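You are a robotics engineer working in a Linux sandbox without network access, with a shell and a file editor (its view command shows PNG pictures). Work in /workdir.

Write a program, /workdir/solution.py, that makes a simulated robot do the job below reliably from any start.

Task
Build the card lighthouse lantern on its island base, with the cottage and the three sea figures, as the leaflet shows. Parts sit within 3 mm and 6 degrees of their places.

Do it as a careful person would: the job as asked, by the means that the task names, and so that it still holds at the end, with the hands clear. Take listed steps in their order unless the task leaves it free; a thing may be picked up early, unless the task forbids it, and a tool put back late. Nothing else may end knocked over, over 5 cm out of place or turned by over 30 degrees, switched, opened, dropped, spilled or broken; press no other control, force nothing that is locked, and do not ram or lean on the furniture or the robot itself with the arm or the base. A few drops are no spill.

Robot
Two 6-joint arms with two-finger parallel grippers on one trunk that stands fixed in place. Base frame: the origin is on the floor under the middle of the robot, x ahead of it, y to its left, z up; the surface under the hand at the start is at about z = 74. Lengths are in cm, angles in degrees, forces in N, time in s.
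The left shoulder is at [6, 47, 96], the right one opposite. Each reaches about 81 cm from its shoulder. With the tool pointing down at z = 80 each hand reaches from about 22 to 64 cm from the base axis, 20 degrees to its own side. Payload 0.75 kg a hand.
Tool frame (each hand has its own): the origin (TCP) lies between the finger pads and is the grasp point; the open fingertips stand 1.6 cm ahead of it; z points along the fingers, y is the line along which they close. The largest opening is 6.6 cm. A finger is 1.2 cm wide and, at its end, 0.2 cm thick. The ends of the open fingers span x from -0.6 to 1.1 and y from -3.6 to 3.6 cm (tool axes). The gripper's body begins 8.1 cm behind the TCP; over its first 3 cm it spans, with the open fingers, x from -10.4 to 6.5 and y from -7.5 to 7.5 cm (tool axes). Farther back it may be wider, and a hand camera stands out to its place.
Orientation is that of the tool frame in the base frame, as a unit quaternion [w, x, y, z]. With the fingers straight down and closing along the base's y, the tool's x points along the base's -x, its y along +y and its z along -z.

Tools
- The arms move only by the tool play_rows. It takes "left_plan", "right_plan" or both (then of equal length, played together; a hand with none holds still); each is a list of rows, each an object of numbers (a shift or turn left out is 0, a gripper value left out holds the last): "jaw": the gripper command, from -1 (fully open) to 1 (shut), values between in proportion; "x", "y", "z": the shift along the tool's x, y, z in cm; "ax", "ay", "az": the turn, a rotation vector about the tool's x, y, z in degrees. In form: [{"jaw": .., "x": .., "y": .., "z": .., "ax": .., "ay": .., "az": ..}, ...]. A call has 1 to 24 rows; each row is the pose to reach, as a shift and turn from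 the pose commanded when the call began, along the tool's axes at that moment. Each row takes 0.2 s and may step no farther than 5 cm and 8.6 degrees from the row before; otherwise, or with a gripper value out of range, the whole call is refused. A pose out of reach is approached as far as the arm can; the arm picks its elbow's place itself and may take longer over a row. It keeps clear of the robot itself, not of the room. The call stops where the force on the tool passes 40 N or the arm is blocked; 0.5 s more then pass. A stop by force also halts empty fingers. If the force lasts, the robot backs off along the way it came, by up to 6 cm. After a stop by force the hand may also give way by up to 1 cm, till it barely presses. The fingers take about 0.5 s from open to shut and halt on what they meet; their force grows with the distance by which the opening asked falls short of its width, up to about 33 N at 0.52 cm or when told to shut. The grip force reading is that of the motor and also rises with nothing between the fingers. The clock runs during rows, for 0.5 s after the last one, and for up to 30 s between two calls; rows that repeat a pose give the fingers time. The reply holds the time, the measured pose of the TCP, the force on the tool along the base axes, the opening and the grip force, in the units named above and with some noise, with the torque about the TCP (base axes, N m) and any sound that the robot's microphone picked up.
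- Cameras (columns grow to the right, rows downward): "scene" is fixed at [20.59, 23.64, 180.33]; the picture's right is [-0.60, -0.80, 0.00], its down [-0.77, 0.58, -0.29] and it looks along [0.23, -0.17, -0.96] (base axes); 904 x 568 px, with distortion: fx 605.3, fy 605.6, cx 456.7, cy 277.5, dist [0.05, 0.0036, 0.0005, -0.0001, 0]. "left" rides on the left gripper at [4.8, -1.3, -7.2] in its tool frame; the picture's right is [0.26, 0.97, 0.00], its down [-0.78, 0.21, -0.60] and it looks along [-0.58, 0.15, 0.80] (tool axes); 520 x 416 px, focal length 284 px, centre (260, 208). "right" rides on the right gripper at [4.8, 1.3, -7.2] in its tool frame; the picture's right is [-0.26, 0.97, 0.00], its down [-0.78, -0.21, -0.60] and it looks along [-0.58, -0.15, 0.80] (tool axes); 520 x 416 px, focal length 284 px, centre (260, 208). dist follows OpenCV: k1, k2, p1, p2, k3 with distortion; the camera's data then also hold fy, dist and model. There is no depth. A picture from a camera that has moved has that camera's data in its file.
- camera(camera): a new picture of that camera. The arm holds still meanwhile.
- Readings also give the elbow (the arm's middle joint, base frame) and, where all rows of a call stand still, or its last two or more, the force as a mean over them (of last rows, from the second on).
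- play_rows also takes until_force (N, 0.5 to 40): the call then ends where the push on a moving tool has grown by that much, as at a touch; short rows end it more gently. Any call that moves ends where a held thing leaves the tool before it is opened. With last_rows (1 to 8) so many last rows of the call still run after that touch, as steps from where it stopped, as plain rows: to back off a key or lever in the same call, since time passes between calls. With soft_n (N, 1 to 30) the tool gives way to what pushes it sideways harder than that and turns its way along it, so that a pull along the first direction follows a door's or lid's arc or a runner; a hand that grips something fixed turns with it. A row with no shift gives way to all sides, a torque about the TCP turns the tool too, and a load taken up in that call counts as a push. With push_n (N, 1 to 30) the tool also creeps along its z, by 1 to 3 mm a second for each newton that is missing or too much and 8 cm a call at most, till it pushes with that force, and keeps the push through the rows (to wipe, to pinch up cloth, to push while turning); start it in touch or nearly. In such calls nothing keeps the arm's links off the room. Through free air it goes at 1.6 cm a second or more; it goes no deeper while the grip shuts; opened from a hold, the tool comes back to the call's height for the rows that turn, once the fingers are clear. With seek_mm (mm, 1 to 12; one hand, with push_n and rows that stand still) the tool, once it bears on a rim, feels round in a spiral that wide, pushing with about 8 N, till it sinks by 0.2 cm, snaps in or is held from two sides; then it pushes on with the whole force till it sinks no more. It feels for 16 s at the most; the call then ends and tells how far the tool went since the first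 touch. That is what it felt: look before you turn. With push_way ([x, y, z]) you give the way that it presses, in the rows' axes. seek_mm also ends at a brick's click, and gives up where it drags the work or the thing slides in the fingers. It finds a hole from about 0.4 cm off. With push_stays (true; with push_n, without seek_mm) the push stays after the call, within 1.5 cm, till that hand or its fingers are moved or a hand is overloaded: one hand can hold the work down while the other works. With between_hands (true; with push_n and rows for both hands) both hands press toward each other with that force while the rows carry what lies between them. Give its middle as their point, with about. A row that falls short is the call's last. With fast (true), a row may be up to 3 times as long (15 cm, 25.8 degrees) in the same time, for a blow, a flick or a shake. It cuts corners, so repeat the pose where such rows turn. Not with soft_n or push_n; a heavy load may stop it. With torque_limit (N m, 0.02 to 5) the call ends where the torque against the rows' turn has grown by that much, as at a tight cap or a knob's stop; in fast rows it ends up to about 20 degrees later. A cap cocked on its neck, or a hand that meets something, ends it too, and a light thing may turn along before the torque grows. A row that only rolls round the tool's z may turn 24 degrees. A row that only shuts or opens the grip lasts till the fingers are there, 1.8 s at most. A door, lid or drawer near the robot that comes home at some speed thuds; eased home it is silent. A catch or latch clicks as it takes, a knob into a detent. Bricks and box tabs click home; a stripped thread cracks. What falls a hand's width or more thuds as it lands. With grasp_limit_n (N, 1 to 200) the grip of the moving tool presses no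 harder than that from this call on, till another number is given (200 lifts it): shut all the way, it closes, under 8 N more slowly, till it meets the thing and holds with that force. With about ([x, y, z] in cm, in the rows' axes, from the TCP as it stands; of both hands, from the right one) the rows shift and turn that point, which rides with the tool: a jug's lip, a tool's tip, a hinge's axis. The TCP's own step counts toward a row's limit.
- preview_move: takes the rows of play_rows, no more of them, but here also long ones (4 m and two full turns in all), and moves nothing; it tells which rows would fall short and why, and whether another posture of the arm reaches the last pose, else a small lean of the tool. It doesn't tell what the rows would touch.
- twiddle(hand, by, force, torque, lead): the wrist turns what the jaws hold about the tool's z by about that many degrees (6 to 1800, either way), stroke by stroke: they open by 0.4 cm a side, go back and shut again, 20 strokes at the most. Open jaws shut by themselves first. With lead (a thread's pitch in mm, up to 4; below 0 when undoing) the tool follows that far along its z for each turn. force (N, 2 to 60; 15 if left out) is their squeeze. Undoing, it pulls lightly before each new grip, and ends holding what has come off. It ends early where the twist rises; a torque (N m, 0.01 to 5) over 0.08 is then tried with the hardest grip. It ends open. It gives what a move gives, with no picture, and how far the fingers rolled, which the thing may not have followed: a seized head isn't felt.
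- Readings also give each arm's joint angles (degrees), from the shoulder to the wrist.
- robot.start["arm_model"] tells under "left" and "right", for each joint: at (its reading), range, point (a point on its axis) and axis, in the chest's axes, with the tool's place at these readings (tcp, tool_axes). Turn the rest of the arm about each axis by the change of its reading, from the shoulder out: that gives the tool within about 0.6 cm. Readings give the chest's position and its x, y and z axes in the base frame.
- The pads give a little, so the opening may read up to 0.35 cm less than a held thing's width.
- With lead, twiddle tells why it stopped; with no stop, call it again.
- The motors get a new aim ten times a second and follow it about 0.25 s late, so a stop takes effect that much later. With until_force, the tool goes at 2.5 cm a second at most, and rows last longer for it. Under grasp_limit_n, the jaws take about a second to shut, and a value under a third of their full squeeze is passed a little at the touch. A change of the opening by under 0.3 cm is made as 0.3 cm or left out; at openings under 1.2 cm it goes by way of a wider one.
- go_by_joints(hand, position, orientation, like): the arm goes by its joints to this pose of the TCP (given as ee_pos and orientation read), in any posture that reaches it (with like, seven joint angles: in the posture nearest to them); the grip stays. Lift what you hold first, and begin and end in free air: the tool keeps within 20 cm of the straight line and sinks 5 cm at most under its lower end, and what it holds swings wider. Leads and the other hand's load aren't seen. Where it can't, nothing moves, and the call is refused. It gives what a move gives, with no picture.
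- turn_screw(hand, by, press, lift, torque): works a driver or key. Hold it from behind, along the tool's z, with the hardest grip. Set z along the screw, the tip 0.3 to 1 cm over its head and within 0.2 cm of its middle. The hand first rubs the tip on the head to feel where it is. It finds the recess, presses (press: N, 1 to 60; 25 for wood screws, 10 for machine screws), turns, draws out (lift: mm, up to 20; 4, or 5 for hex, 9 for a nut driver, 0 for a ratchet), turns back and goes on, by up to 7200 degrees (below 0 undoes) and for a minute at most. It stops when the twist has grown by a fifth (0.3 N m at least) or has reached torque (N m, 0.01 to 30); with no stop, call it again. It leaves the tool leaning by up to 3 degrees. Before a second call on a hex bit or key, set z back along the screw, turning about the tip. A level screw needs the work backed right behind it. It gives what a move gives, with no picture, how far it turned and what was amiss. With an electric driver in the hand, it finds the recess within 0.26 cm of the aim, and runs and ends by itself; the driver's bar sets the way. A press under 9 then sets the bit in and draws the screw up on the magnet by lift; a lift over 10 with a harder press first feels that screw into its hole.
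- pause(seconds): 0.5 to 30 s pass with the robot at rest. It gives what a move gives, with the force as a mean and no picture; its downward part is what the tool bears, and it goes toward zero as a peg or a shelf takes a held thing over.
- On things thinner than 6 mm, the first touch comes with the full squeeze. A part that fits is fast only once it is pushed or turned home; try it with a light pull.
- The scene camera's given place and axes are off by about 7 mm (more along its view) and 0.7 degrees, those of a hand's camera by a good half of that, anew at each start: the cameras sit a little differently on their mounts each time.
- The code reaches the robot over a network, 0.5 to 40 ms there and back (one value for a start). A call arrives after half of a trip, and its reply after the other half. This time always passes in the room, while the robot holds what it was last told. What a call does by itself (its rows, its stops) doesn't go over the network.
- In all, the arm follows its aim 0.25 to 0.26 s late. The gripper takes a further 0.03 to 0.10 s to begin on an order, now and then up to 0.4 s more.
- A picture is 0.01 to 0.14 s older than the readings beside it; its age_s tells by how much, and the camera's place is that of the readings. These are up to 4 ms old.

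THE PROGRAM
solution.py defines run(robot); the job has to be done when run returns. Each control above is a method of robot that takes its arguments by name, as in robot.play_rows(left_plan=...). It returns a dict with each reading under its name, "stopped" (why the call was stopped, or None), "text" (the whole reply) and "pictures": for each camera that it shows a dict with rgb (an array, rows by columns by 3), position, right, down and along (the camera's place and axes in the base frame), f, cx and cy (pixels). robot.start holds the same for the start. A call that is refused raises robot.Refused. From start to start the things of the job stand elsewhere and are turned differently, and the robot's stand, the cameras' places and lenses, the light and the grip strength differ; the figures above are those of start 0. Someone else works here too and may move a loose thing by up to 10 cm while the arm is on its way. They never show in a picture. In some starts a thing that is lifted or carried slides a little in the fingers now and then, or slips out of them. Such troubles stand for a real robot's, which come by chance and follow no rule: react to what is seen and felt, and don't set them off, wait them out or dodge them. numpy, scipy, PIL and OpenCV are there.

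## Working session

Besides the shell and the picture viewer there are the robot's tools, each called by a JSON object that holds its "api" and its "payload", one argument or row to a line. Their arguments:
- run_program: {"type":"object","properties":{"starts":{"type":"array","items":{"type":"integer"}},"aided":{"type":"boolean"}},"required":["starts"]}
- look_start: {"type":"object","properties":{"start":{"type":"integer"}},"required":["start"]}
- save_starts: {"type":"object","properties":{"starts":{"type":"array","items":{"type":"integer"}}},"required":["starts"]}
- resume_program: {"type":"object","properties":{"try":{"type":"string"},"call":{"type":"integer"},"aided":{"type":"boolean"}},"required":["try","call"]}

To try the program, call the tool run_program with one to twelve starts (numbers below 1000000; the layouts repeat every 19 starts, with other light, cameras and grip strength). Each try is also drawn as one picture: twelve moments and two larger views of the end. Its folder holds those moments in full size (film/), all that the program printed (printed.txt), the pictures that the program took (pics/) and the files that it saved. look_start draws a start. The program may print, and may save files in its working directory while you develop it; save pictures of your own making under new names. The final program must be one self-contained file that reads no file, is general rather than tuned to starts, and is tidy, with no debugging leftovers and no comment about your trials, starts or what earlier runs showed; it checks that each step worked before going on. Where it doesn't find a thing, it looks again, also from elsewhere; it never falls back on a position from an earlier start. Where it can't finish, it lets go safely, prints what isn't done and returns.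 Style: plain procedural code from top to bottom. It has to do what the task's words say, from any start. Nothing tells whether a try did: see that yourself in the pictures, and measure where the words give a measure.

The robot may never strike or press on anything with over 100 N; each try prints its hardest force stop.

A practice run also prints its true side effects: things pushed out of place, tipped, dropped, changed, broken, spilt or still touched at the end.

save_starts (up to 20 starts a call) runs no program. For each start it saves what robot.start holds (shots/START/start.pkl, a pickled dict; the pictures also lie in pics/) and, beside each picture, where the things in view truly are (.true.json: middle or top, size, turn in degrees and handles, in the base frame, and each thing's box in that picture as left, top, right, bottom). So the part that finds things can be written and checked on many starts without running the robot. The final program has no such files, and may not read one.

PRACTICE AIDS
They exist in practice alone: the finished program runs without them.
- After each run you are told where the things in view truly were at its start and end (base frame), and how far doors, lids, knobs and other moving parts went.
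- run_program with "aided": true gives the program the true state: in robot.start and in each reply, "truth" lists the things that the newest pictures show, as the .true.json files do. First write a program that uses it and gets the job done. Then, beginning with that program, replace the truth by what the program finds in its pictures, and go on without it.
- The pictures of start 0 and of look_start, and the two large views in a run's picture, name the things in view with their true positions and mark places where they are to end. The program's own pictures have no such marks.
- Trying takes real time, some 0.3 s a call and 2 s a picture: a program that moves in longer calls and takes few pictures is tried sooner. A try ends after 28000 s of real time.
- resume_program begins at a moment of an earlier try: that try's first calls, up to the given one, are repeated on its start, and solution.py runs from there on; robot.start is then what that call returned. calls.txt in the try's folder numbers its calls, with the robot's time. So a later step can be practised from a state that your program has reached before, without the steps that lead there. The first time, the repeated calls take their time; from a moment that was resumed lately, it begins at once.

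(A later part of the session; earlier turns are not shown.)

{"api": "run_program", "payload": {
  "starts": [152,160,161,162,164,165,171,179,155,168],
  "aided": true
}}

```text
start 152: the program ran to its end; ended at 275 s after 147 calls; force stops 0; side effects: none; picture: runs/032_start152/film.png
truly, at the start (base frame, cm): widest tower drum middle [59.7, 20.5, 76.5], turned 91.0 degrees; wide tower drum middle [41.6, 32.8, 76.5], turned -122.0 degrees; medium tower drum middle [66.2, 30.6, 76.1], turned 91.0 degrees; narrow tower drum middle [33.2, 15.8, 76.5], turned 128.0 degrees; narrowest tower drum middle [63.6, 42.6, 75.6], turned 69.0 degrees; tower gallery middle [30.5, 30.7, 75.5], turned 175.0 degrees; battery tea light middle [59.0, 35.7, 76.4], turned -156.0 degrees; lantern glazing middle [35.8, 42.7, 76.0], turned -170.0 degrees; lantern dome middle [46.8, 21.0, 76.8], turned -16.0 degrees; cottage gable middle [60.5, -16.0, 78.5], turned -90.0 degrees; cottage gable middle [60.5, -25.5, 78.5], turned -90.0 degrees; cottage wall middle [53.0, -15.4, 76.9], turned -90.0 degrees; cottage wall middle [53.0, -25.4, 76.9], turned -90.0 degrees; cottage roof middle [39.2, -4.4, 77.4], turned 32.0 degrees; whale figure middle [45.0, -16.2, 77.2], turned -90.0 degrees; seahorse figure middle [45.0, -25.5, 78.1], turned -90.0 degrees
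truly, at the end (base frame, cm): widest tower drum middle [59.7, 20.5, 76.5], turned 91.0 degrees; wide tower drum middle [41.6, 32.8, 76.5], turned -122.0 degrees; medium tower drum middle [66.2, 30.6, 76.1], turned 91.0 degrees; narrow tower drum middle [33.2, 15.8, 76.5], turned 128.0 degrees; narrowest tower drum middle [63.6, 42.6, 75.6], turned 69.0 degrees; tower gallery middle [30.5, 30.7, 75.5], turned 175.0 degrees; battery tea light middle [59.0, 35.7, 76.4], turned -156.0 degrees; lantern glazing middle [35.8, 42.7, 76.0], turned -170.0 degrees; lantern dome middle [46.8, 21.0, 76.8], turned -16.0 degrees; cottage gable middle [54.9, -4.9, 79.1], turned 179.0 degrees; cottage gable middle [54.9, 0.6, 79.1], turned 179.0 degrees; cottage wall middle [53.0, -15.4, 76.9], turned -90.0 degrees; cottage wall middle [56.9, -2.2, 78.5], turned -90.0 degrees; cottage roof middle [39.2, -4.4, 77.4], turned 32.0 degrees; whale figure middle [45.0, -16.2, 77.2], turned -90.0 degrees; seahorse figure middle [45.0, -25.5, 78.1], turned -90.0 degrees
Setback: the wall is not where it was put
Setback: the wall cannot be reached
Setback: the wall cannot be reached
Setback: the wall cannot be reached
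Setback: the wall cannot be reached
Setback: the wall cannot be reached
Setback: the wall cannot be reached
Setback: the wall cannot be reached
Setback: the wall cannot be reached
Not done: wall a, wall b, roof, drum1, drum2, drum3, drum4, drum5, gallery, light, glazing, dome, whale, seahorse, boat

start 160: the program ran to its end; ended at 1119 s after 841 calls; force stops 0; side effects: none; picture: runs/032_start160/film.png
truly, at the start (base frame, cm): widest tower drum middle [59.8, 23.0, 76.5], turned -90.0 degrees; wide tower drum middle [51.5, 25.3, 76.5], turned -92.0 degrees; medium tower drum middle [48.0, 44.0, 75.6], turned 141.0 degrees; narrow tower drum middle [41.1, 0.7, 76.5], turned 159.0 degrees; narrowest tower drum middle [43.8, 21.8, 76.5], turned -62.0 degrees; tower gallery middle [33.9, 42.7, 75.0], turned -162.0 degrees; battery tea light middle [29.1, -10.0, 75.5], turned 75.0 degrees; lantern glazing middle [51.9, 35.5, 76.9], turned 12.0 degrees; lantern dome middle [56.6, 42.8, 75.9], turned -146.0 degrees; cottage gable middle [60.5, -16.0, 78.5], turned -90.0 degrees; cottage gable middle [60.5, -25.5, 78.5], turned -90.0 degrees; cottage wall middle [53.0, -15.4, 76.9], turned -90.0 degrees; cottage wall middle [53.0, -25.4, 76.9], turned -90.0 degrees; cottage roof middle [31.2, 13.3, 76.9], turned 98.0 degrees; whale figure middle [45.0, -16.1, 77.2], turned -90.0 degrees; seahorse figure middle [45.0, -25.5, 78.1], turned -90.0 degrees
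truly, at the end (base frame, cm): widest tower drum middle [54.8, 9.2, 78.1], turned -89.0 degrees; wide tower drum middle [54.9, 9.2, 80.7], turned -14.0 degrees; medium tower drum middle [54.8, 9.3, 83.3], turned -129.0 degrees; narrow tower drum middle [54.8, 9.3, 85.9], turned -169.0 degrees; narrowest tower drum middle [54.9, 9.3, 88.5], turned 62.0 degrees; tower gallery middle [54.9, 9.2, 90.5], turned -7.0 degrees; battery tea light middle [54.8, 9.2, 92.0], turned 109.0 degrees; lantern glazing middle [54.9, 9.2, 92.5], turned 104.0 degrees; lantern dome middle [54.9, 9.2, 95.8], turned -82.0 degrees; cottage gable middle [55.0, -4.9, 79.1], turned 180.0 degrees; cottage gable middle [55.0, 0.6, 79.1], turned 179.0 degrees; cottage wall middle [53.0, -2.1, 78.5], turned -90.0 degrees; cottage wall middle [57.0, -2.1, 78.5], turned -90.0 degrees; cottage roof middle [55.0, -2.1, 82.6], turned 90.0 degrees; whale figure middle [48.0, 10.4, 77.8], turned -90.0 degrees; seahorse figure middle [48.0, 3.1, 78.7], turned -90.0 degrees
Lighthouse, cottage and figures are in place.

start 161: the program ran to its end; ended at 1199 s after 869 calls; force stops 0; side effects: none; picture: runs/032_start161/film.png
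truly, at the start (base frame, cm): widest tower drum middle [60.3, 27.8, 76.5], turned -145.0 degrees; wide tower drum middle [38.2, 36.4, 75.6], turned -21.0 degrees; medium tower drum middle [71.2, 27.9, 75.6], turned 71.0 degrees; narrow tower drum middle [34.3, 12.5, 76.5], turned -54.0 degrees; narrowest tower drum middle [35.7, 2.6, 76.5], turned -159.0 degrees; tower gallery middle [31.6, 25.7, 75.8], turned -17.0 degrees; battery tea light middle [62.7, -8.4, 76.4], turned -10.0 degrees; lantern glazing middle [59.4, 40.8, 76.0], turned -16.0 degrees; lantern dome middle [49.2, 36.5, 75.9], turned 1.0 degrees; cottage gable middle [60.5, -21.0, 78.5], turned -90.0 degrees; cottage gable middle [60.5, -30.5, 78.5], turned -90.0 degrees; cottage wall middle [53.0, -20.4, 76.9], turned -90.0 degrees; cottage wall middle [53.0, -30.4, 76.9], turned -90.0 degrees; cottage roof middle [33.6, -9.1, 77.4], turned 43.0 degrees; whale figure middle [45.0, -21.2, 77.2], turned -90.0 degrees; seahorse figure middle [45.0, -30.5, 78.1], turned -90.0 degrees
truly, at the end (base frame, cm): widest tower drum middle [54.8, 4.2, 78.1], turned 131.0 degrees; wide tower drum middle [54.8, 4.2, 80.7], turned -155.0 degrees; medium tower drum middle [54.8, 4.3, 83.3], turned 83.0 degrees; narrow tower drum middle [54.8, 4.3, 85.9], turned -175.0 degrees; narrowest tower drum middle [54.8, 4.3, 88.5], turned 130.0 degrees; tower gallery middle [54.9, 4.3, 90.5], turned 127.0 degrees; battery tea light middle [54.9, 4.3, 92.0], turned -55.0 degrees; lantern glazing middle [54.8, 4.2, 92.5], turned -128.0 degrees; lantern dome middle [54.7, 4.2, 95.8], turned 101.0 degrees; cottage gable middle [55.0, -9.9, 79.1], turned 180.0 degrees; cottage gable middle [55.0, -4.4, 79.1], turned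 -180.0 degrees; cottage wall middle [53.0, -7.1, 78.5], turned -90.0 degrees; cottage wall middle [56.9, -7.1, 78.5], turned 90.0 degrees; cottage roof middle [55.0, -7.2, 82.6], turned -90.0 degrees; whale figure middle [48.0, 5.5, 77.8], turned -90.0 degrees; seahorse figure middle [48.0, -1.9, 78.7], turned -90.0 degrees
Setback: the right hand was stopped: stopped in row 9 (right hand): the held thing left the tool; the commanded pose is now the measured one
Setback: things by the drum3 are not where they were
Lighthouse, cottage and figures are in place.

start 162: the program ran to its end; ended at 1102 s after 837 calls; force stops 0; side effects: none; picture: runs/032_start162/film.png
truly, at the start (base frame, cm): widest tower drum middle [47.6, 38.7, 75.6], turned -106.0 degrees; wide tower drum middle [42.1, 27.5, 76.5], turned -166.0 degrees; medium tower drum middle [64.0, 37.7, 75.6], turned 1.0 degrees; narrow tower drum middle [55.1, 27.2, 76.5], turned 174.0 degrees; narrowest tower drum middle [76.3, 25.4, 75.6], turned -20.0 degrees; tower gallery middle [32.4, 30.3, 75.7], turned -68.0 degrees; battery tea light middle [29.6, 9.3, 75.5], turned 81.0 degrees; lantern glazing middle [58.0, 15.1, 76.9], turned -110.0 degrees; lantern dome middle [39.0, 8.8, 76.8], turned 115.0 degrees; cottage gable middle [60.5, -21.0, 78.5], turned -90.0 degrees; cottage gable middle [60.5, -30.5, 78.5], turned -90.0 degrees; cottage wall middle [53.0, -20.4, 76.9], turned -90.0 degrees; cottage wall middle [53.0, -30.4, 76.9], turned -90.0 degrees; cottage roof middle [35.2, -1.1, 77.4], turned -141.0 degrees; whale figure middle [45.0, -21.2, 77.2], turned -90.0 degrees; seahorse figure middle [45.0, -30.5, 78.1], turned -90.0 degrees
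truly, at the end (base frame, cm): widest tower drum middle [54.8, 4.2, 78.1], turned 79.0 degrees; wide tower drum middle [54.8, 4.1, 80.7], turned 62.0 degrees; medium tower drum middle [54.9, 4.1, 83.3], turned -87.0 degrees; narrow tower drum middle [54.9, 4.1, 85.9], turned 56.0 degrees; narrowest tower drum middle [54.9, 4.1, 88.5], turned -3.0 degrees; tower gallery middle [54.8, 4.1, 90.5], turned 131.0 degrees; battery tea light middle [54.9, 4.1, 92.0], turned -165.0 degrees; lantern glazing middle [54.8, 4.2, 92.5], turned -76.0 degrees; lantern dome middle [54.8, 4.2, 95.8], turned -134.0 degrees; cottage gable middle [55.0, -9.9, 79.1], turned -180.0 degrees; cottage gable middle [54.9, -4.4, 79.1], turned -180.0 degrees; cottage wall middle [53.0, -7.2, 78.5], turned -90.0 degrees; cottage wall middle [57.0, -7.2, 78.5], turned 90.0 degrees; cottage roof middle [54.9, -7.2, 82.6], turned 90.0 degrees; whale figure middle [48.0, 5.5, 77.8], turned -89.0 degrees; seahorse figure middle [48.0, -2.0, 78.7], turned -90.0 degrees
Lighthouse, cottage and figures are in place.

start 164: the program ran to its end; ended at 1147 s after 801 calls; force stops 0; side effects: none; picture: runs/032_start164/film.png
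truly, at the start (base frame, cm): widest tower drum middle [46.2, 17.7, 76.5], turned -76.0 degrees; wide tower drum middle [33.3, 7.9, 76.5], turned -169.0 degrees; medium tower drum middle [48.1, 7.3, 76.5], turned 39.0 degrees; narrow tower drum middle [43.2, 32.8, 75.6], turned 78.0 degrees; narrowest tower drum middle [34.3, 27.5, 75.6], turned -61.0 degrees; tower gallery middle [55.2, 27.4, 75.0], turned -59.0 degrees; battery tea light middle [62.8, -23.5, 76.4], turned 55.0 degrees; lantern glazing middle [67.3, 18.3, 76.0], turned 90.0 degrees; lantern dome middle [30.7, -4.2, 76.4], turned 62.0 degrees; cottage gable middle [60.5, -31.0, 78.5], turned -90.0 degrees; cottage gable middle [60.5, -40.5, 78.5], turned -90.0 degrees; cottage wall middle [53.0, -30.4, 76.9], turned -90.0 degrees; cottage wall middle [53.0, -40.4, 76.9], turned -90.0 degrees; cottage roof middle [40.6, -14.4, 77.4], turned -90.0 degrees; whale figure middle [45.0, -31.1, 77.2], turned -90.0 degrees; seahorse figure middle [45.0, -40.5, 78.1], turned -90.0 degrees
truly, at the end (base frame, cm): widest tower drum middle [54.7, -5.7, 78.1], turned 174.0 degrees; wide tower drum middle [54.7, -5.7, 80.7], turned 143.0 degrees; medium tower drum middle [54.7, -5.6, 83.3], turned 42.0 degrees; narrow tower drum middle [54.7, -5.6, 85.9], turned -53.0 degrees; narrowest tower drum middle [54.8, -5.6, 88.5], turned -175.0 degrees; tower gallery middle [54.8, -5.6, 90.5], turned -161.0 degrees; battery tea light middle [54.8, -5.7, 92.0], turned 47.0 degrees; lantern glazing middle [54.7, -5.7, 92.5], turned 114.0 degrees; lantern dome middle [54.7, -5.7, 95.8], turned -84.0 degrees; cottage gable middle [55.0, -19.8, 79.1], turned 180.0 degrees; cottage gable middle [55.0, -14.3, 79.1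], turned -180.0 degrees; cottage wall middle [53.0, -17.1, 78.5], turned -90.0 degrees; cottage wall middle [57.0, -17.0, 78.5], turned -90.0 degrees; cottage roof middle [55.0, -17.1, 82.6], turned 90.0 degrees; whale figure middle [48.0, -4.5, 77.8], turned -90.0 degrees; seahorse figure middle [48.0, -11.9, 78.7], turned -90.0 degrees
Lighthouse, cottage and figures are in place.

start 165: the program ran to its end; ended at 1275 s after 939 calls; force stops 0; side effects: none; picture: runs/032_start165/film.png
truly, at the start (base frame, cm): widest tower drum middle [59.8, 18.0, 76.5], turned -90.0 degrees; wide tower drum middle [47.5, 36.4, 75.6], turned 60.0 degrees; medium tower drum middle [51.2, 15.9, 76.5], turned 19.0 degrees; narrow tower drum middle [31.0, 12.6, 76.2], turned -108.0 degrees; narrowest tower drum middle [65.2, 36.7, 75.6], turned 144.0 degrees; tower gallery middle [31.5, 29.2, 75.8], turned -90.0 degrees; battery tea light middle [67.0, 26.0, 75.2], turned -83.0 degrees; lantern glazing middle [40.5, 27.1, 76.9], turned 29.0 degrees; lantern dome middle [52.0, 24.3, 76.8], turned -117.0 degrees; cottage gable middle [60.5, -21.0, 78.5], turned -90.0 degrees; cottage gable middle [60.5, -30.5, 78.5], turned -90.0 degrees; cottage wall middle [53.0, -20.4, 76.9], turned -90.0 degrees; cottage wall middle [53.0, -30.4, 76.9], turned -90.0 degrees; cottage roof middle [37.9, 2.8, 77.4], turned -23.0 degrees; whale figure middle [45.0, -21.2, 77.2], turned -90.0 degrees; seahorse figure middle [45.0, -30.5, 78.1], turned -90.0 degrees
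truly, at the end (base frame, cm): widest tower drum middle [54.6, 4.2, 78.1], turned -75.0 degrees; wide tower drum middle [54.6, 4.2, 80.7], turned 151.0 degrees; medium tower drum middle [54.7, 4.2, 83.3], turned 80.0 degrees; narrow tower drum middle [54.6, 4.1, 85.9], turned 26.0 degrees; narrowest tower drum middle [54.7, 4.1, 88.5], turned 165.0 degrees; tower gallery middle [54.7, 4.2, 90.5], turned 27.0 degrees; battery tea light middle [54.7, 4.1, 92.0], turned 153.0 degrees; lantern glazing middle [54.7, 4.1, 92.5], turned 132.0 degrees; lantern dome middle [54.7, 4.2, 95.8], turned -45.0 degrees; cottage gable middle [54.9, -9.9, 79.1], turned 179.0 degrees; cottage gable middle [54.9, -4.4, 79.1], turned 179.0 degrees; cottage wall middle [52.9, -7.2, 78.5], turned -90.0 degrees; cottage wall middle [56.9, -7.2, 78.5], turned 90.0 degrees; cottage roof middle [54.9, -7.1, 82.6], turned -90.0 degrees; whale figure middle [47.9, 5.5, 77.8], turned -90.0 degrees; seahorse figure middle [47.9, -1.9, 78.7], turned -90.0 degrees
Setback: the roof does not go in
Lighthouse, cottage and figures are in place.

start 171: the program ran to its end; ended at 1068 s after 775 calls; force stops 0; side effects: none; picture: runs/032_start171/film.png
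truly, at the start (base frame, cm): widest tower drum middle [59.7, 20.5, 76.5], turned 91.0 degrees; wide tower drum middle [41.6, 32.8, 76.5], turned -122.0 degrees; medium tower drum middle [66.2, 30.6, 76.1], turned 91.0 degrees; narrow tower drum middle [33.2, 15.8, 76.5], turned 128.0 degrees; narrowest tower drum middle [63.6, 42.7, 75.6], turned 69.0 degrees; tower gallery middle [30.5, 30.7, 75.5], turned 175.0 degrees; battery tea light middle [59.0, 35.7, 76.4], turned -156.0 degrees; lantern glazing middle [35.8, 42.7, 76.0], turned -170.0 degrees; lantern dome middle [46.8, 21.0, 76.8], turned -16.0 degrees; cottage gable middle [60.5, -16.0, 78.5], turned -90.0 degrees; cottage gable middle [60.5, -25.5, 78.5], turned -90.0 degrees; cottage wall middle [53.0, -15.4, 76.9], turned -90.0 degrees; cottage wall middle [53.0, -25.4, 76.9], turned -90.0 degrees; cottage roof middle [39.2, -4.4, 77.4], turned 32.0 degrees; whale figure middle [45.0, -16.1, 77.2], turned -90.0 degrees; seahorse figure middle [45.0, -25.5, 78.1], turned -90.0 degrees
truly, at the end (base frame, cm): widest tower drum middle [54.7, 9.3, 78.1], turned 74.0 degrees; wide tower drum middle [54.7, 9.2, 80.7], turned 57.0 degrees; medium tower drum middle [54.7, 9.3, 83.3], turned 62.0 degrees; narrow tower drum middle [54.7, 9.2, 85.9], turned -24.0 degrees; narrowest tower drum middle [54.7, 9.2, 88.5], turned 54.0 degrees; tower gallery middle [54.7, 9.2, 90.5], turned -74.0 degrees; battery tea light middle [54.7, 9.2, 92.0], turned -102.0 degrees; lantern glazing middle [54.7, 9.3, 92.5], turned -51.0 degrees; lantern dome middle [54.7, 9.3, 95.8], turned 100.0 degrees; cottage gable middle [54.9, -4.9, 79.1], turned 180.0 degrees; cottage gable middle [54.9, 0.5, 79.1], turned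 180.0 degrees; cottage wall middle [52.9, -2.2, 78.5], turned -90.0 degrees; cottage wall middle [56.9, -2.2, 78.5], turned -90.0 degrees; cottage roof middle [54.9, -2.1, 82.6], turned -90.0 degrees; whale figure middle [48.0, 10.5, 77.8], turned -90.0 degrees; seahorse figure middle [47.9, 3.0, 78.7], turned -90.0 degrees
Lighthouse, cottage and figures are in place.

start 179: the program ran to its end; ended at 1113 s after 821 calls; force stops 0; side effects: none; picture: runs/032_start179/film.png
truly, at the start (base frame, cm): widest tower drum middle [59.8, 23.0, 76.5], turned -90.0 degrees; wide tower drum middle [51.5, 25.3, 76.5], turned -92.0 degrees; medium tower drum middle [48.0, 44.0, 75.6], turned 141.0 degrees; narrow tower drum middle [41.1, 0.7, 76.5], turned 159.0 degrees; narrowest tower drum middle [43.8, 21.8, 76.5], turned -62.0 degrees; tower gallery middle [33.9, 42.7, 75.0], turned -162.0 degrees; battery tea light middle [29.1, -10.0, 75.5], turned 75.0 degrees; lantern glazing middle [51.9, 35.5, 76.9], turned 12.0 degrees; lantern dome middle [56.6, 42.8, 75.9], turned -146.0 degrees; cottage gable middle [60.5, -16.0, 78.5], turned -90.0 degrees; cottage gable middle [60.5, -25.5, 78.5], turned -90.0 degrees; cottage wall middle [53.0, -15.4, 76.9], turned -90.0 degrees; cottage wall middle [53.0, -25.4, 76.9], turned -90.0 degrees; cottage roof middle [31.2, 13.3, 76.9], turned 98.0 degrees; whale figure middle [45.0, -16.1, 77.2], turned -90.0 degrees; seahorse figure middle [45.0, -25.5, 78.1], turned -90.0 degrees
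truly, at the end (base frame, cm): widest tower drum middle [54.8, 9.2, 78.1], turned -89.0 degrees; wide tower drum middle [54.8, 9.2, 80.7], turned -76.0 degrees; medium tower drum middle [54.8, 9.3, 83.3], turned -127.0 degrees; narrow tower drum middle [54.7, 9.2, 85.9], turned -171.0 degrees; narrowest tower drum middle [54.8, 9.3, 88.5], turned 57.0 degrees; tower gallery middle [54.8, 9.3, 90.5], turned 37.0 degrees; battery tea light middle [54.8, 9.3, 92.0], turned 123.0 degrees; lantern glazing middle [54.7, 9.4, 92.5], turned 105.0 degrees; lantern dome middle [54.7, 9.3, 95.8], turned -85.0 degrees; cottage gable middle [55.0, -4.9, 79.1], turned -179.0 degrees; cottage gable middle [55.0, 0.6, 79.1], turned -179.0 degrees; cottage wall middle [52.9, -2.1, 78.5], turned -90.0 degrees; cottage wall middle [56.9, -2.1, 78.5], turned -90.0 degrees; cottage roof middle [55.0, -2.1, 82.6], turned 90.0 degrees; whale figure middle [48.0, 10.5, 77.8], turned -90.0 degrees; seahorse figure middle [47.9, 3.0, 78.7], turned -90.0 degrees
Setback: things by the drum2 are not where they were
Lighthouse, cottage and figures are in place.

start 155: the program ran to its end; ended at 1114 s after 810 calls; force stops 0; side effects: none; picture: runs/032_start155/film.png
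truly, at the start (base frame, cm): widest tower drum middle [59.5, 15.3, 76.5], turned -71.0 degrees; wide tower drum middle [38.8, 6.5, 76.5], turned -9.0 degrees; medium tower drum middle [57.8, 27.8, 76.5], turned 10.0 degrees; narrow tower drum middle [70.4, 35.2, 75.6], turned 1.0 degrees; narrowest tower drum middle [43.9, 18.9, 76.5], turned -151.0 degrees; tower gallery middle [35.1, 27.4, 75.9], turned 89.0 degrees; battery tea light middle [30.4, -12.3, 75.9], turned 14.0 degrees; lantern glazing middle [73.8, 25.6, 76.0], turned -162.0 degrees; lantern dome middle [44.7, 32.4, 76.3], turned 151.0 degrees; cottage gable middle [60.5, -21.0, 78.5], turned -90.0 degrees; cottage gable middle [60.5, -30.5, 78.5], turned -90.0 degrees; cottage wall middle [53.0, -20.4, 76.9], turned -90.0 degrees; cottage wall middle [53.0, -30.4, 76.9], turned -90.0 degrees; cottage roof middle [37.5, -4.0, 77.4], turned -90.0 degrees; whale figure middle [45.0, -21.2, 77.2], turned -90.0 degrees; seahorse figure middle [45.0, -30.5, 78.1], turned -90.0 degrees
truly, at the end (base frame, cm): widest tower drum middle [54.7, 4.2, 78.1], turned -117.0 degrees; wide tower drum middle [54.7, 4.3, 80.7], turned -98.0 degrees; medium tower drum middle [54.7, 4.3, 83.3], turned -97.0 degrees; narrow tower drum middle [54.7, 4.3, 85.9], turned -27.0 degrees; narrowest tower drum middle [54.7, 4.2, 88.5], turned 72.0 degrees; tower gallery middle [54.8, 4.3, 90.5], turned -117.0 degrees; battery tea light middle [54.7, 4.3, 92.0], turned -118.0 degrees; lantern glazing middle [54.7, 4.3, 92.5], turned 169.0 degrees; lantern dome middle [54.7, 4.3, 95.8], turned 19.0 degrees; cottage gable middle [55.0, -9.9, 79.1], turned -180.0 degrees; cottage gable middle [55.0, -4.4, 79.1], turned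 180.0 degrees; cottage wall middle [53.0, -7.1, 78.5], turned -90.0 degrees; cottage wall middle [57.0, -7.1, 78.5], turned 90.0 degrees; cottage roof middle [55.0, -7.2, 82.6], turned -90.0 degrees; whale figure middle [47.9, 5.5, 77.8], turned -90.0 degrees; seahorse figure middle [47.9, -2.0, 78.7], turned -90.0 degrees
Lighthouse, cottage and figures are in place.

start 168: the program ran to its end; ended at 1342 s after 722 calls; force stops 0; side effects: none; picture: runs/032_start168/film.png
truly, at the start (base frame, cm): widest tower drum middle [42.1, 38.9, 75.6], turned -94.0 degrees; wide tower drum middle [69.2, 34.3, 75.6], turned 56.0 degrees; medium tower drum middle [60.7, 17.6, 76.5], turned -35.0 degrees; narrow tower drum middle [40.9, 18.0, 76.5], turned -176.0 degrees; narrowest tower drum middle [52.0, 17.5, 76.5], turned -90.0 degrees; tower gallery middle [35.0, 28.2, 75.9], turned -170.0 degrees; battery tea light middle [34.6, 16.4, 76.4], turned -84.0 degrees; lantern glazing middle [46.5, 24.8, 76.9], turned -117.0 degrees; lantern dome middle [30.6, 9.6, 76.3], turned 102.0 degrees; cottage gable middle [60.5, -21.0, 78.5], turned -90.0 degrees; cottage gable middle [60.5, -30.5, 78.5], turned -90.0 degrees; cottage wall middle [53.0, -20.4, 76.9], turned -90.0 degrees; cottage wall middle [53.0, -30.4, 76.9], turned -90.0 degrees; cottage roof middle [36.8, -0.1, 77.4], turned 83.0 degrees; whale figure middle [45.0, -21.2, 77.2], turned -90.0 degrees; seahorse figure middle [45.0, -30.5, 78.1], turned -90.0 degrees
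truly, at the end (base frame, cm): widest tower drum middle [54.8, 4.2, 78.1], turned 41.0 degrees; wide tower drum middle [54.8, 4.3, 80.7], turned 25.0 degrees; medium tower drum middle [54.8, 4.3, 83.3], turned -35.0 degrees; narrow tower drum middle [54.8, 4.3, 85.9], turned -57.0 degrees; narrowest tower drum middle [54.8, 4.3, 88.5], turned -30.0 degrees; tower gallery middle [54.8, 4.2, 90.5], turned -7.0 degrees; lantern glazing middle [54.9, 4.2, 92.5], turned -34.0 degrees; lantern dome middle [30.5, 9.6, 76.3], turned 102.0 degrees; cottage gable middle [55.0, -9.8, 79.1], turned 180.0 degrees; cottage gable middle [55.0, -4.4, 79.1], turned -180.0 degrees; cottage wall middle [53.0, -7.1, 78.5], turned -90.0 degrees; cottage wall middle [57.0, -7.1, 78.5], turned 90.0 degrees; cottage roof middle [55.0, -7.1, 82.6], turned 90.0 degrees; whale figure middle [45.0, -21.2, 77.2], turned -90.0 degrees; seahorse figure middle [45.0, -30.5, 78.1], turned -90.0 degrees; boat figure middle [37.0, -22.1, 78.1], turned -90.0 degrees
Setback: the left hand was stopped: stopped (left hand): the held thing left the tool; the commanded pose is now the measured one
Setback: things by the glazing are not where they were
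Setback: the glazing is not found
Setback: the glazing is not found
Not done: glazing, dome, whale, seahorse, boat
```

```bash
cd /workdir; cat tmp/lg.sh; grep -H TROUBLE runs/032*/log.txt | cut -c1-200; wc -l runs/032_start152/log.txt; tail -60 runs/032_start152/log.txt | cut -c1-220
```

```text
#!/bin/bash
# lg.sh run_start [pattern-to-start] [exclude] [end pattern]
IFS=_ read r s <<< "$1"
f=$(ls -d /workdir/runs/$(printf %03d $r)_start${s:-*} | head -1)/log.txt
sed -n "/${2:-PLAN}/,/${4:-END}/{p;/${4:-END}/q}" $f | grep -v -E "${3:- sight | PIC |travel|identify|steer}" | cut -c1-170
runs/032_start152/log.txt:146|264|616 TROUBLE the wall is not where it was put
runs/032_start152/log.txt:146|264|619 TROUBLE the wall cannot be reached
runs/032_start152/log.txt:146|264|623 TROUBLE the wall cannot be reached
runs/032_start152/log.txt:146|264|624 TROUBLE the wall cannot be reached
runs/032_start152/log.txt:146|264|625 TROUBLE the wall cannot be reached
runs/032_start152/log.txt:146|264|626 TROUBLE the wall cannot be reached
runs/032_start152/log.txt:146|264|627 TROUBLE the wall cannot be reached
runs/032_start152/log.txt:146|264|629 TROUBLE the wall cannot be reached
runs/032_start152/log.txt:146|264|630 TROUBLE the wall cannot be reached
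runs/032_start161/log.txt:262|444|869 TROUBLE the right hand was stopped: stopped in row 9 (right hand): the held thing left the tool; the commanded pose is now the measured one
runs/032_start161/log.txt:399|626|1107 TROUBLE things by the drum3 are not where they were
runs/032_start165/log.txt:321|480|986 TROUBLE the roof does not go in
runs/032_start168/log.txt:576|803|1422 TROUBLE the left hand was stopped: stopped (left hand): the held thing left the tool; the commanded pose is now the measured one
runs/032_start168/log.txt:585|813|1436 TROUBLE things by the glazing are not where they were
runs/032_start168/log.txt:655|1078|2030 TROUBLE the glazing is not found
runs/032_start168/log.txt:721|1339|2519 TROUBLE the glazing is not found
runs/032_start179/log.txt:293|448|904 TROUBLE things by the drum2 are not where they were
395 runs/032_start152/log.txt
133|244|589   dipped wall a [0.10 0.21 0.06]
134|244|589 PIC 34 right [1.35 1.27 1.29]
134|244|589   sight right island 0.86 142 [-0.04 0.00 -0.02 0.05 -0.13 0.08] sd [0.03 0.03 0.03 0.11 0.11 0.11]
135|244|591 PIC 35 left [1.10 1.05 1.04]
135|244|591   sight left island 0.89 379 [-0.00 -0.02 0.00 0.01 -0.04 -0.03] sd [0.03 0.02 0.02 0.09 0.09 0.10]
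135|244|592   sight right gable b 0.88 157 [-0.17 -0.17 0.10 1.24 -1.49 -0.20] sd [0.02 0.10 0.02 1.50 0.32 0.23]
135|244|592   sight left gable b 0.88 128 [-0.04 -0.09 -0.01 0.63 -0.14 -0.13] sd [0.02 0.03 0.02 0.40 0.25 0.20]
135|244|592   sight right gable a 0.86 46 [-0.02 0.02 0.01 -0.23 -0.10 0.02] sd [0.02 0.06 0.02 0.97 0.18 0.17]
135|244|592   sight left gable a 0.80 100 [0.00 0.03 0.01 0.04 -0.04 0.04] sd [0.02 0.04 0.02 0.63 0.17 0.16]
135|244|592   sight right wall a 0.86 101 [-0.00 -0.01 0.01 -0.01 -0.09 0.03] sd [0.01 0.02 0.02 0.20 0.20 0.18]
135|244|593   sight left wall a 0.69 85 [0.00 0.00 -0.01 0.01 -0.07 -0.01] sd [0.02 0.02 0.02 0.22 0.21 0.19]
135|244|593   in wall a [-0.02 0.21 0.09] [32.09 63.50 39.49 43.14 56.59 -74.88] ([56.7, -2.3, 80.1], -90.0, 90)
139|251|600 PIC 36 right [1.14 1.09 1.10]
139|251|601   sight right island 0.99 275 [0.12 0.03 0.01 -0.02 0.02 -0.04] sd [0.05 0.05 0.04 0.15 0.15 0.15]
140|251|601 PIC 37 left [1.08 1.03 1.02]
140|251|602   sight left island 0.96 418 [0.01 0.02 -0.01 0.04 -0.02 0.04] sd [0.03 0.02 0.02 0.09 0.09 0.09]
140|251|603   sight right gable a 0.86 157 [0.05 0.16 -0.05 -1.78 0.06 0.01] sd [0.02 0.10 0.03 1.50 0.18 0.17]
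140|251|603   sight left gable a 0.83 89 [0.01 0.05 -0.00 0.00 -0.00 -0.19] sd [0.02 0.03 0.02 0.45 0.16 0.15]
140|251|603   sight left gable b 0.74 106 [-0.01 0.03 -0.01 -0.70 -0.05 -0.04] sd [0.02 0.06 0.02 1.00 0.24 0.19]
140|251|603   sight right wall a 0.87 42 [0.13 -0.07 -0.02 -0.04 -0.42 0.42] sd [0.18 0.18 0.15 3.00 3.00 3.00]
140|251|604   sight left wall a 0.56 53 [0.02 -0.05 0.01 0.22 -0.27 0.45] sd [0.04 0.17 0.11 2.87 0.79 0.78]
140|251|605   sight left wall a 0.67 60 [0.13 -0.07 -0.07 -0.56 -6.13 -0.01] sd [0.37 0.40 0.32 6.65 6.05 6.05]
140|251|605   sight right wall a 0.95 35 [0.16 -0.05 -0.06 -0.01 0.06 -1.65] sd [0.19 0.07 0.10 0.83 2.42 2.09]
140|251|605   wider wall a [True, False] [True, True]
140|251|605   left wall a True [0.51 -0.16 -0.12] 5.49 ([56.9, -2.2, 78.5], -90.0, 91)
140|251|605 travel left [-45.14 41.99 73.42 0.76 33.89 -0.06] None
141|256|608 travel left [-45.14 41.99 73.42 0.76 33.89 -0.06] 1
143|257|609 PIC 38 left [1.13 1.07 1.06]
143|257|610   sight left island 0.97 392 [0.02 0.01 -0.01 0.17 0.05 -0.07] sd [0.08 0.08 0.07 0.24 0.24 0.24]
143|257|610   sight left gable b 0.79 138 [-0.01 -0.01 -0.03 0.04 -0.05 -0.11] sd [0.02 0.03 0.03 0.35 0.25 0.20]
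143|257|610   sight left gable a 0.82 131 [0.01 0.04 -0.01 0.23 -0.07 -0.03] sd [0.02 0.02 0.02 0.26 0.18 0.16]
143|257|610   sight left wall a 0.71 48 [-0.02 -0.02 0.05 0.14 0.52 -0.17] sd [0.04 0.03 0.04 0.82 0.81 0.67]
143|257|610   left wall a True [0.49 -0.17 -0.09] 5.19 ([56.9, -2.2, 78.5], -90.0, 91)
143|257|610 travel right [36.58 38.92 79.75 20.39 32.85 -37.17] None
144|261|612 travel right [36.58 38.92 79.75 20.39 32.85 -37.17] 1
146|264|614 PIC 39 right [1.01 0.96 0.96]
146|264|615   sight right island 0.98 401 [0.01 0.00 -0.08 0.02 0.15 -0.07] sd [0.11 0.09 0.10 0.26 0.27 0.27]
146|264|615   sight right gable b 0.83 144 [-0.03 -0.01 0.00 -0.03 0.08 -0.35] sd [0.02 0.03 0.03 0.29 0.24 0.20]
146|264|616   sight right gable a 0.82 140 [-0.00 0.01 0.01 0.07 0.01 -0.05] sd [0.02 0.02 0.02 0.22 0.18 0.16]
146|264|616   sight right wall a 0.61 29 [-0.08 0.07 0.04 0.78 1.51 -0.74] sd [0.03 0.03 0.03 0.62 0.73 0.55]
146|264|616   left wall a True [0.40 -0.12 -0.07] 4.20 ([56.9, -2.2, 78.5], -90.0, 91)
146|264|616 TROUBLE the wall is not where it was put
146|264|619 PLAN wall a inf left 60.00 True [56.24 -2.26 76.47]
146|264|619 TROUBLE the wall cannot be reached
146|264|623 PLAN wall a inf left 60.00 True [56.24 -2.26 76.47]
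146|264|623 TROUBLE the wall cannot be reached
146|264|624 PLAN wall a inf left 60.00 True [56.24 -2.26 76.47]
146|264|624 TROUBLE the wall cannot be reached
146|264|625 PLAN wall a inf left 60.00 True [56.24 -2.26 76.47]
146|264|625 TROUBLE the wall cannot be reached
146|264|626 PLAN wall a inf left 60.00 True [56.24 -2.26 76.47]
146|264|626 TROUBLE the wall cannot be reached
146|264|627 PLAN wall a inf left 60.00 True [56.24 -2.26 76.47]
146|264|627 TROUBLE the wall cannot be reached
146|264|629 PLAN wall a inf left 60.00 True [56.24 -2.26 76.47]
146|264|629 TROUBLE the wall cannot be reached
146|264|630 PLAN wall a inf left 60.00 True [56.24 -2.26 76.47]
146|264|630 TROUBLE the wall cannot be reached
146|264|630 travel right [27.74 -14.43 121.59 -0.53 62.85 2.94] 1
147|275|635 END
```

```bash
cd /workdir; cat dev/p9_run.py dev/p9_main.py
```

```text
# ---------------------------------------------------------------- the job

def begin(robot):
    for state in (hands, things, world):
        state.clear()
    unknowns = max(rows.stop for rows in ROWS.values())
    world.update({'robot': robot, 'spread': np.zeros((unknowns, unknowns)), 'empty holders': [], 'leads': [],
                  'first limits': {'roof': .19}})
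    for side in ('left', 'right'):
        shoulder = np.add(robot.start['arm_model'][side]['point'][1], robot.start['chest position'])
        signs = np.where([1, 0, 0, 1, 0, 1], -np.sign(shoulder[1]), 1)
        hands[side] = dict(side=side, shoulder=shoulder, signs=signs, error=np.zeros(18), load=None, jaw=-1., sag=SAG,
                           failures=[])
        world['spread'][ROWS[side], ROWS[side]] = np.diag(ARM_DOUBT ** 2)
    take_readings(robot.start)
    for side, hand in hands.items():
        view, outward = view_of(robot.start['pictures'][side]), np.sign(hand['shoulder'][1])
        mount = inv(hand['tool']) @ view['pose']
        hand.update(mount=mount, lens=view, mount_spread=spread_of(.35, .25), seen_at=hand['q'],
                    rest=posture(hand, pose((33, 33 * outward, 98)) @ leaning(-25 * outward, 10)))
        find_mount(hand, view)
    for hand in hands.values():
        glide(hand, hand['q'] + SAG)


def sort_cards():
    """Of two equal cards, take first the one that stands in the way of the other."""
    for a, b in (GABLES, WALLS):
        if middle(a)[1] > middle(b)[1]:
            first, second = things[a]['pose'], things[b]['pose']
            believe(a, second, .2, 1.5)
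            believe(b, first, .2, 1.5)


def laden():
    return next((hand for hand in hands.values() if hand['load']), None)


def move(name, scene, early=None):
    """Take a part and put it in its seat, or in a resting place on its way there."""
    cost, hand, grip, place = plan(name, scene, early)
    note('PLAN', name, cost, hand['side'], angle(-Z, grip[:3, 2]), place['final'], place['pose'][:3, 3])  #DBG
    if cost == np.inf:
        give_up(f'the {kind_of(name)} cannot be reached')
    hand['place'] = place
    take(hand, name, grip)
    leave(hand, [place])


def make_room(turn):
    """Move out now any later part that the growing model would put out of reach."""
    for name in loose():
        if name != turn and kind_of(name) not in CARDS and not things[name].get('reachable'):
            things[name]['reachable'] = True
            scene = scene_before(name)
            cost = plan(name, scene)[0]
            note('  outlook', name, cost)  #DBG
            if cost > 5 and plan(name, scene, standing(name))[0] < cost - 1:
                move(name, scene, standing(name))


def advance(name):
    """Do what is next for the part whose turn it is."""
    hand = laden()
    if hand:
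        places = [hand['place']] * (hand['load'] == name or not hand['place']['final'])
        leave(hand, places + resting_places(hand['load'], standing()))
        return
    if world['leads'] or name not in things:
        survey()
    if name not in things:
        give_up(f'the {kind_of(name)} is not found')
    make_room(name)
    move(name, standing(name))


def recover():
    """After a setback, get both hands under control and up into free air."""
    for hand in hands.values():
        if hand['command'] is None:
            glide(hand, hand['q'] + SAG)
        name = hand['load']
        if name and not holding(hand):
            let_go(hand)
            doubt(name, .5, 8)
            if not confirm([look(hand), look(other(hand))], name):
                forget(name)
        for _ in range(2):
            if clearance(hand['tool'], pieces_now(hand), clutter(standing())) < 1.5:
                creep(hand, 3.5 * way_out(hand['tool']), apply(hand['tool'], CONTACT))


def take_stock():
    """Find the island and the parts."""
    survey()
    for n in things: note('FOUND', n, middle(n), turn_of(things[n]['pose']), things[n].get('score'), truth(n))  #DBG
    if set(missing()) & {'island', *GABLES, *WALLS}:
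        give_up('not found: ' + ', '.join(missing()))
    pin('island', things['island']['pose'], .001, .001)
    sort_cards()


def succeeds(step, *arguments):
    try:
        step(*arguments)
    except (RuntimeError, world['robot'].Refused) as trouble:
        print('Setback:', trouble)
        note('TROUBLE', trouble)  #DBG
        return False
    return True


def undone():
    return [name for name in STEPS if not seated(name)]


def build():
    """Take the steps in their order, until all are done or one has failed too often. A vain search counts fourfold."""
    tries = dict.fromkeys(STEPS, 0)
    while undone() and tries[undone()[0]] < 9:
        name = undone()[0]
        lost = name not in things
        if not succeeds(advance, name):
            succeeds(recover)
        tries[name] += 4 if lost and name not in things else 1


def look_over():
    """See that cottage and tower still stand, by the parts that top them."""
    for name in ('roof', 'dome'):
        verify([], name, things[name]['pose'])


def run(robot):
    begin(robot)
    if succeeds(take_stock) or succeeds(recover) and succeeds(take_stock):
        build()
        if not undone() and not succeeds(look_over):
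            succeeds(recover)
            build()
    for hand in hands.values():
        if hand['load'] and not succeeds(put_down, hand):
            succeeds(let_go, hand)
        succeeds(park, hand)
    print('Not done: ' + ', '.join(undone()) if undone() else 'Lighthouse, cottage and figures are in place.')
```

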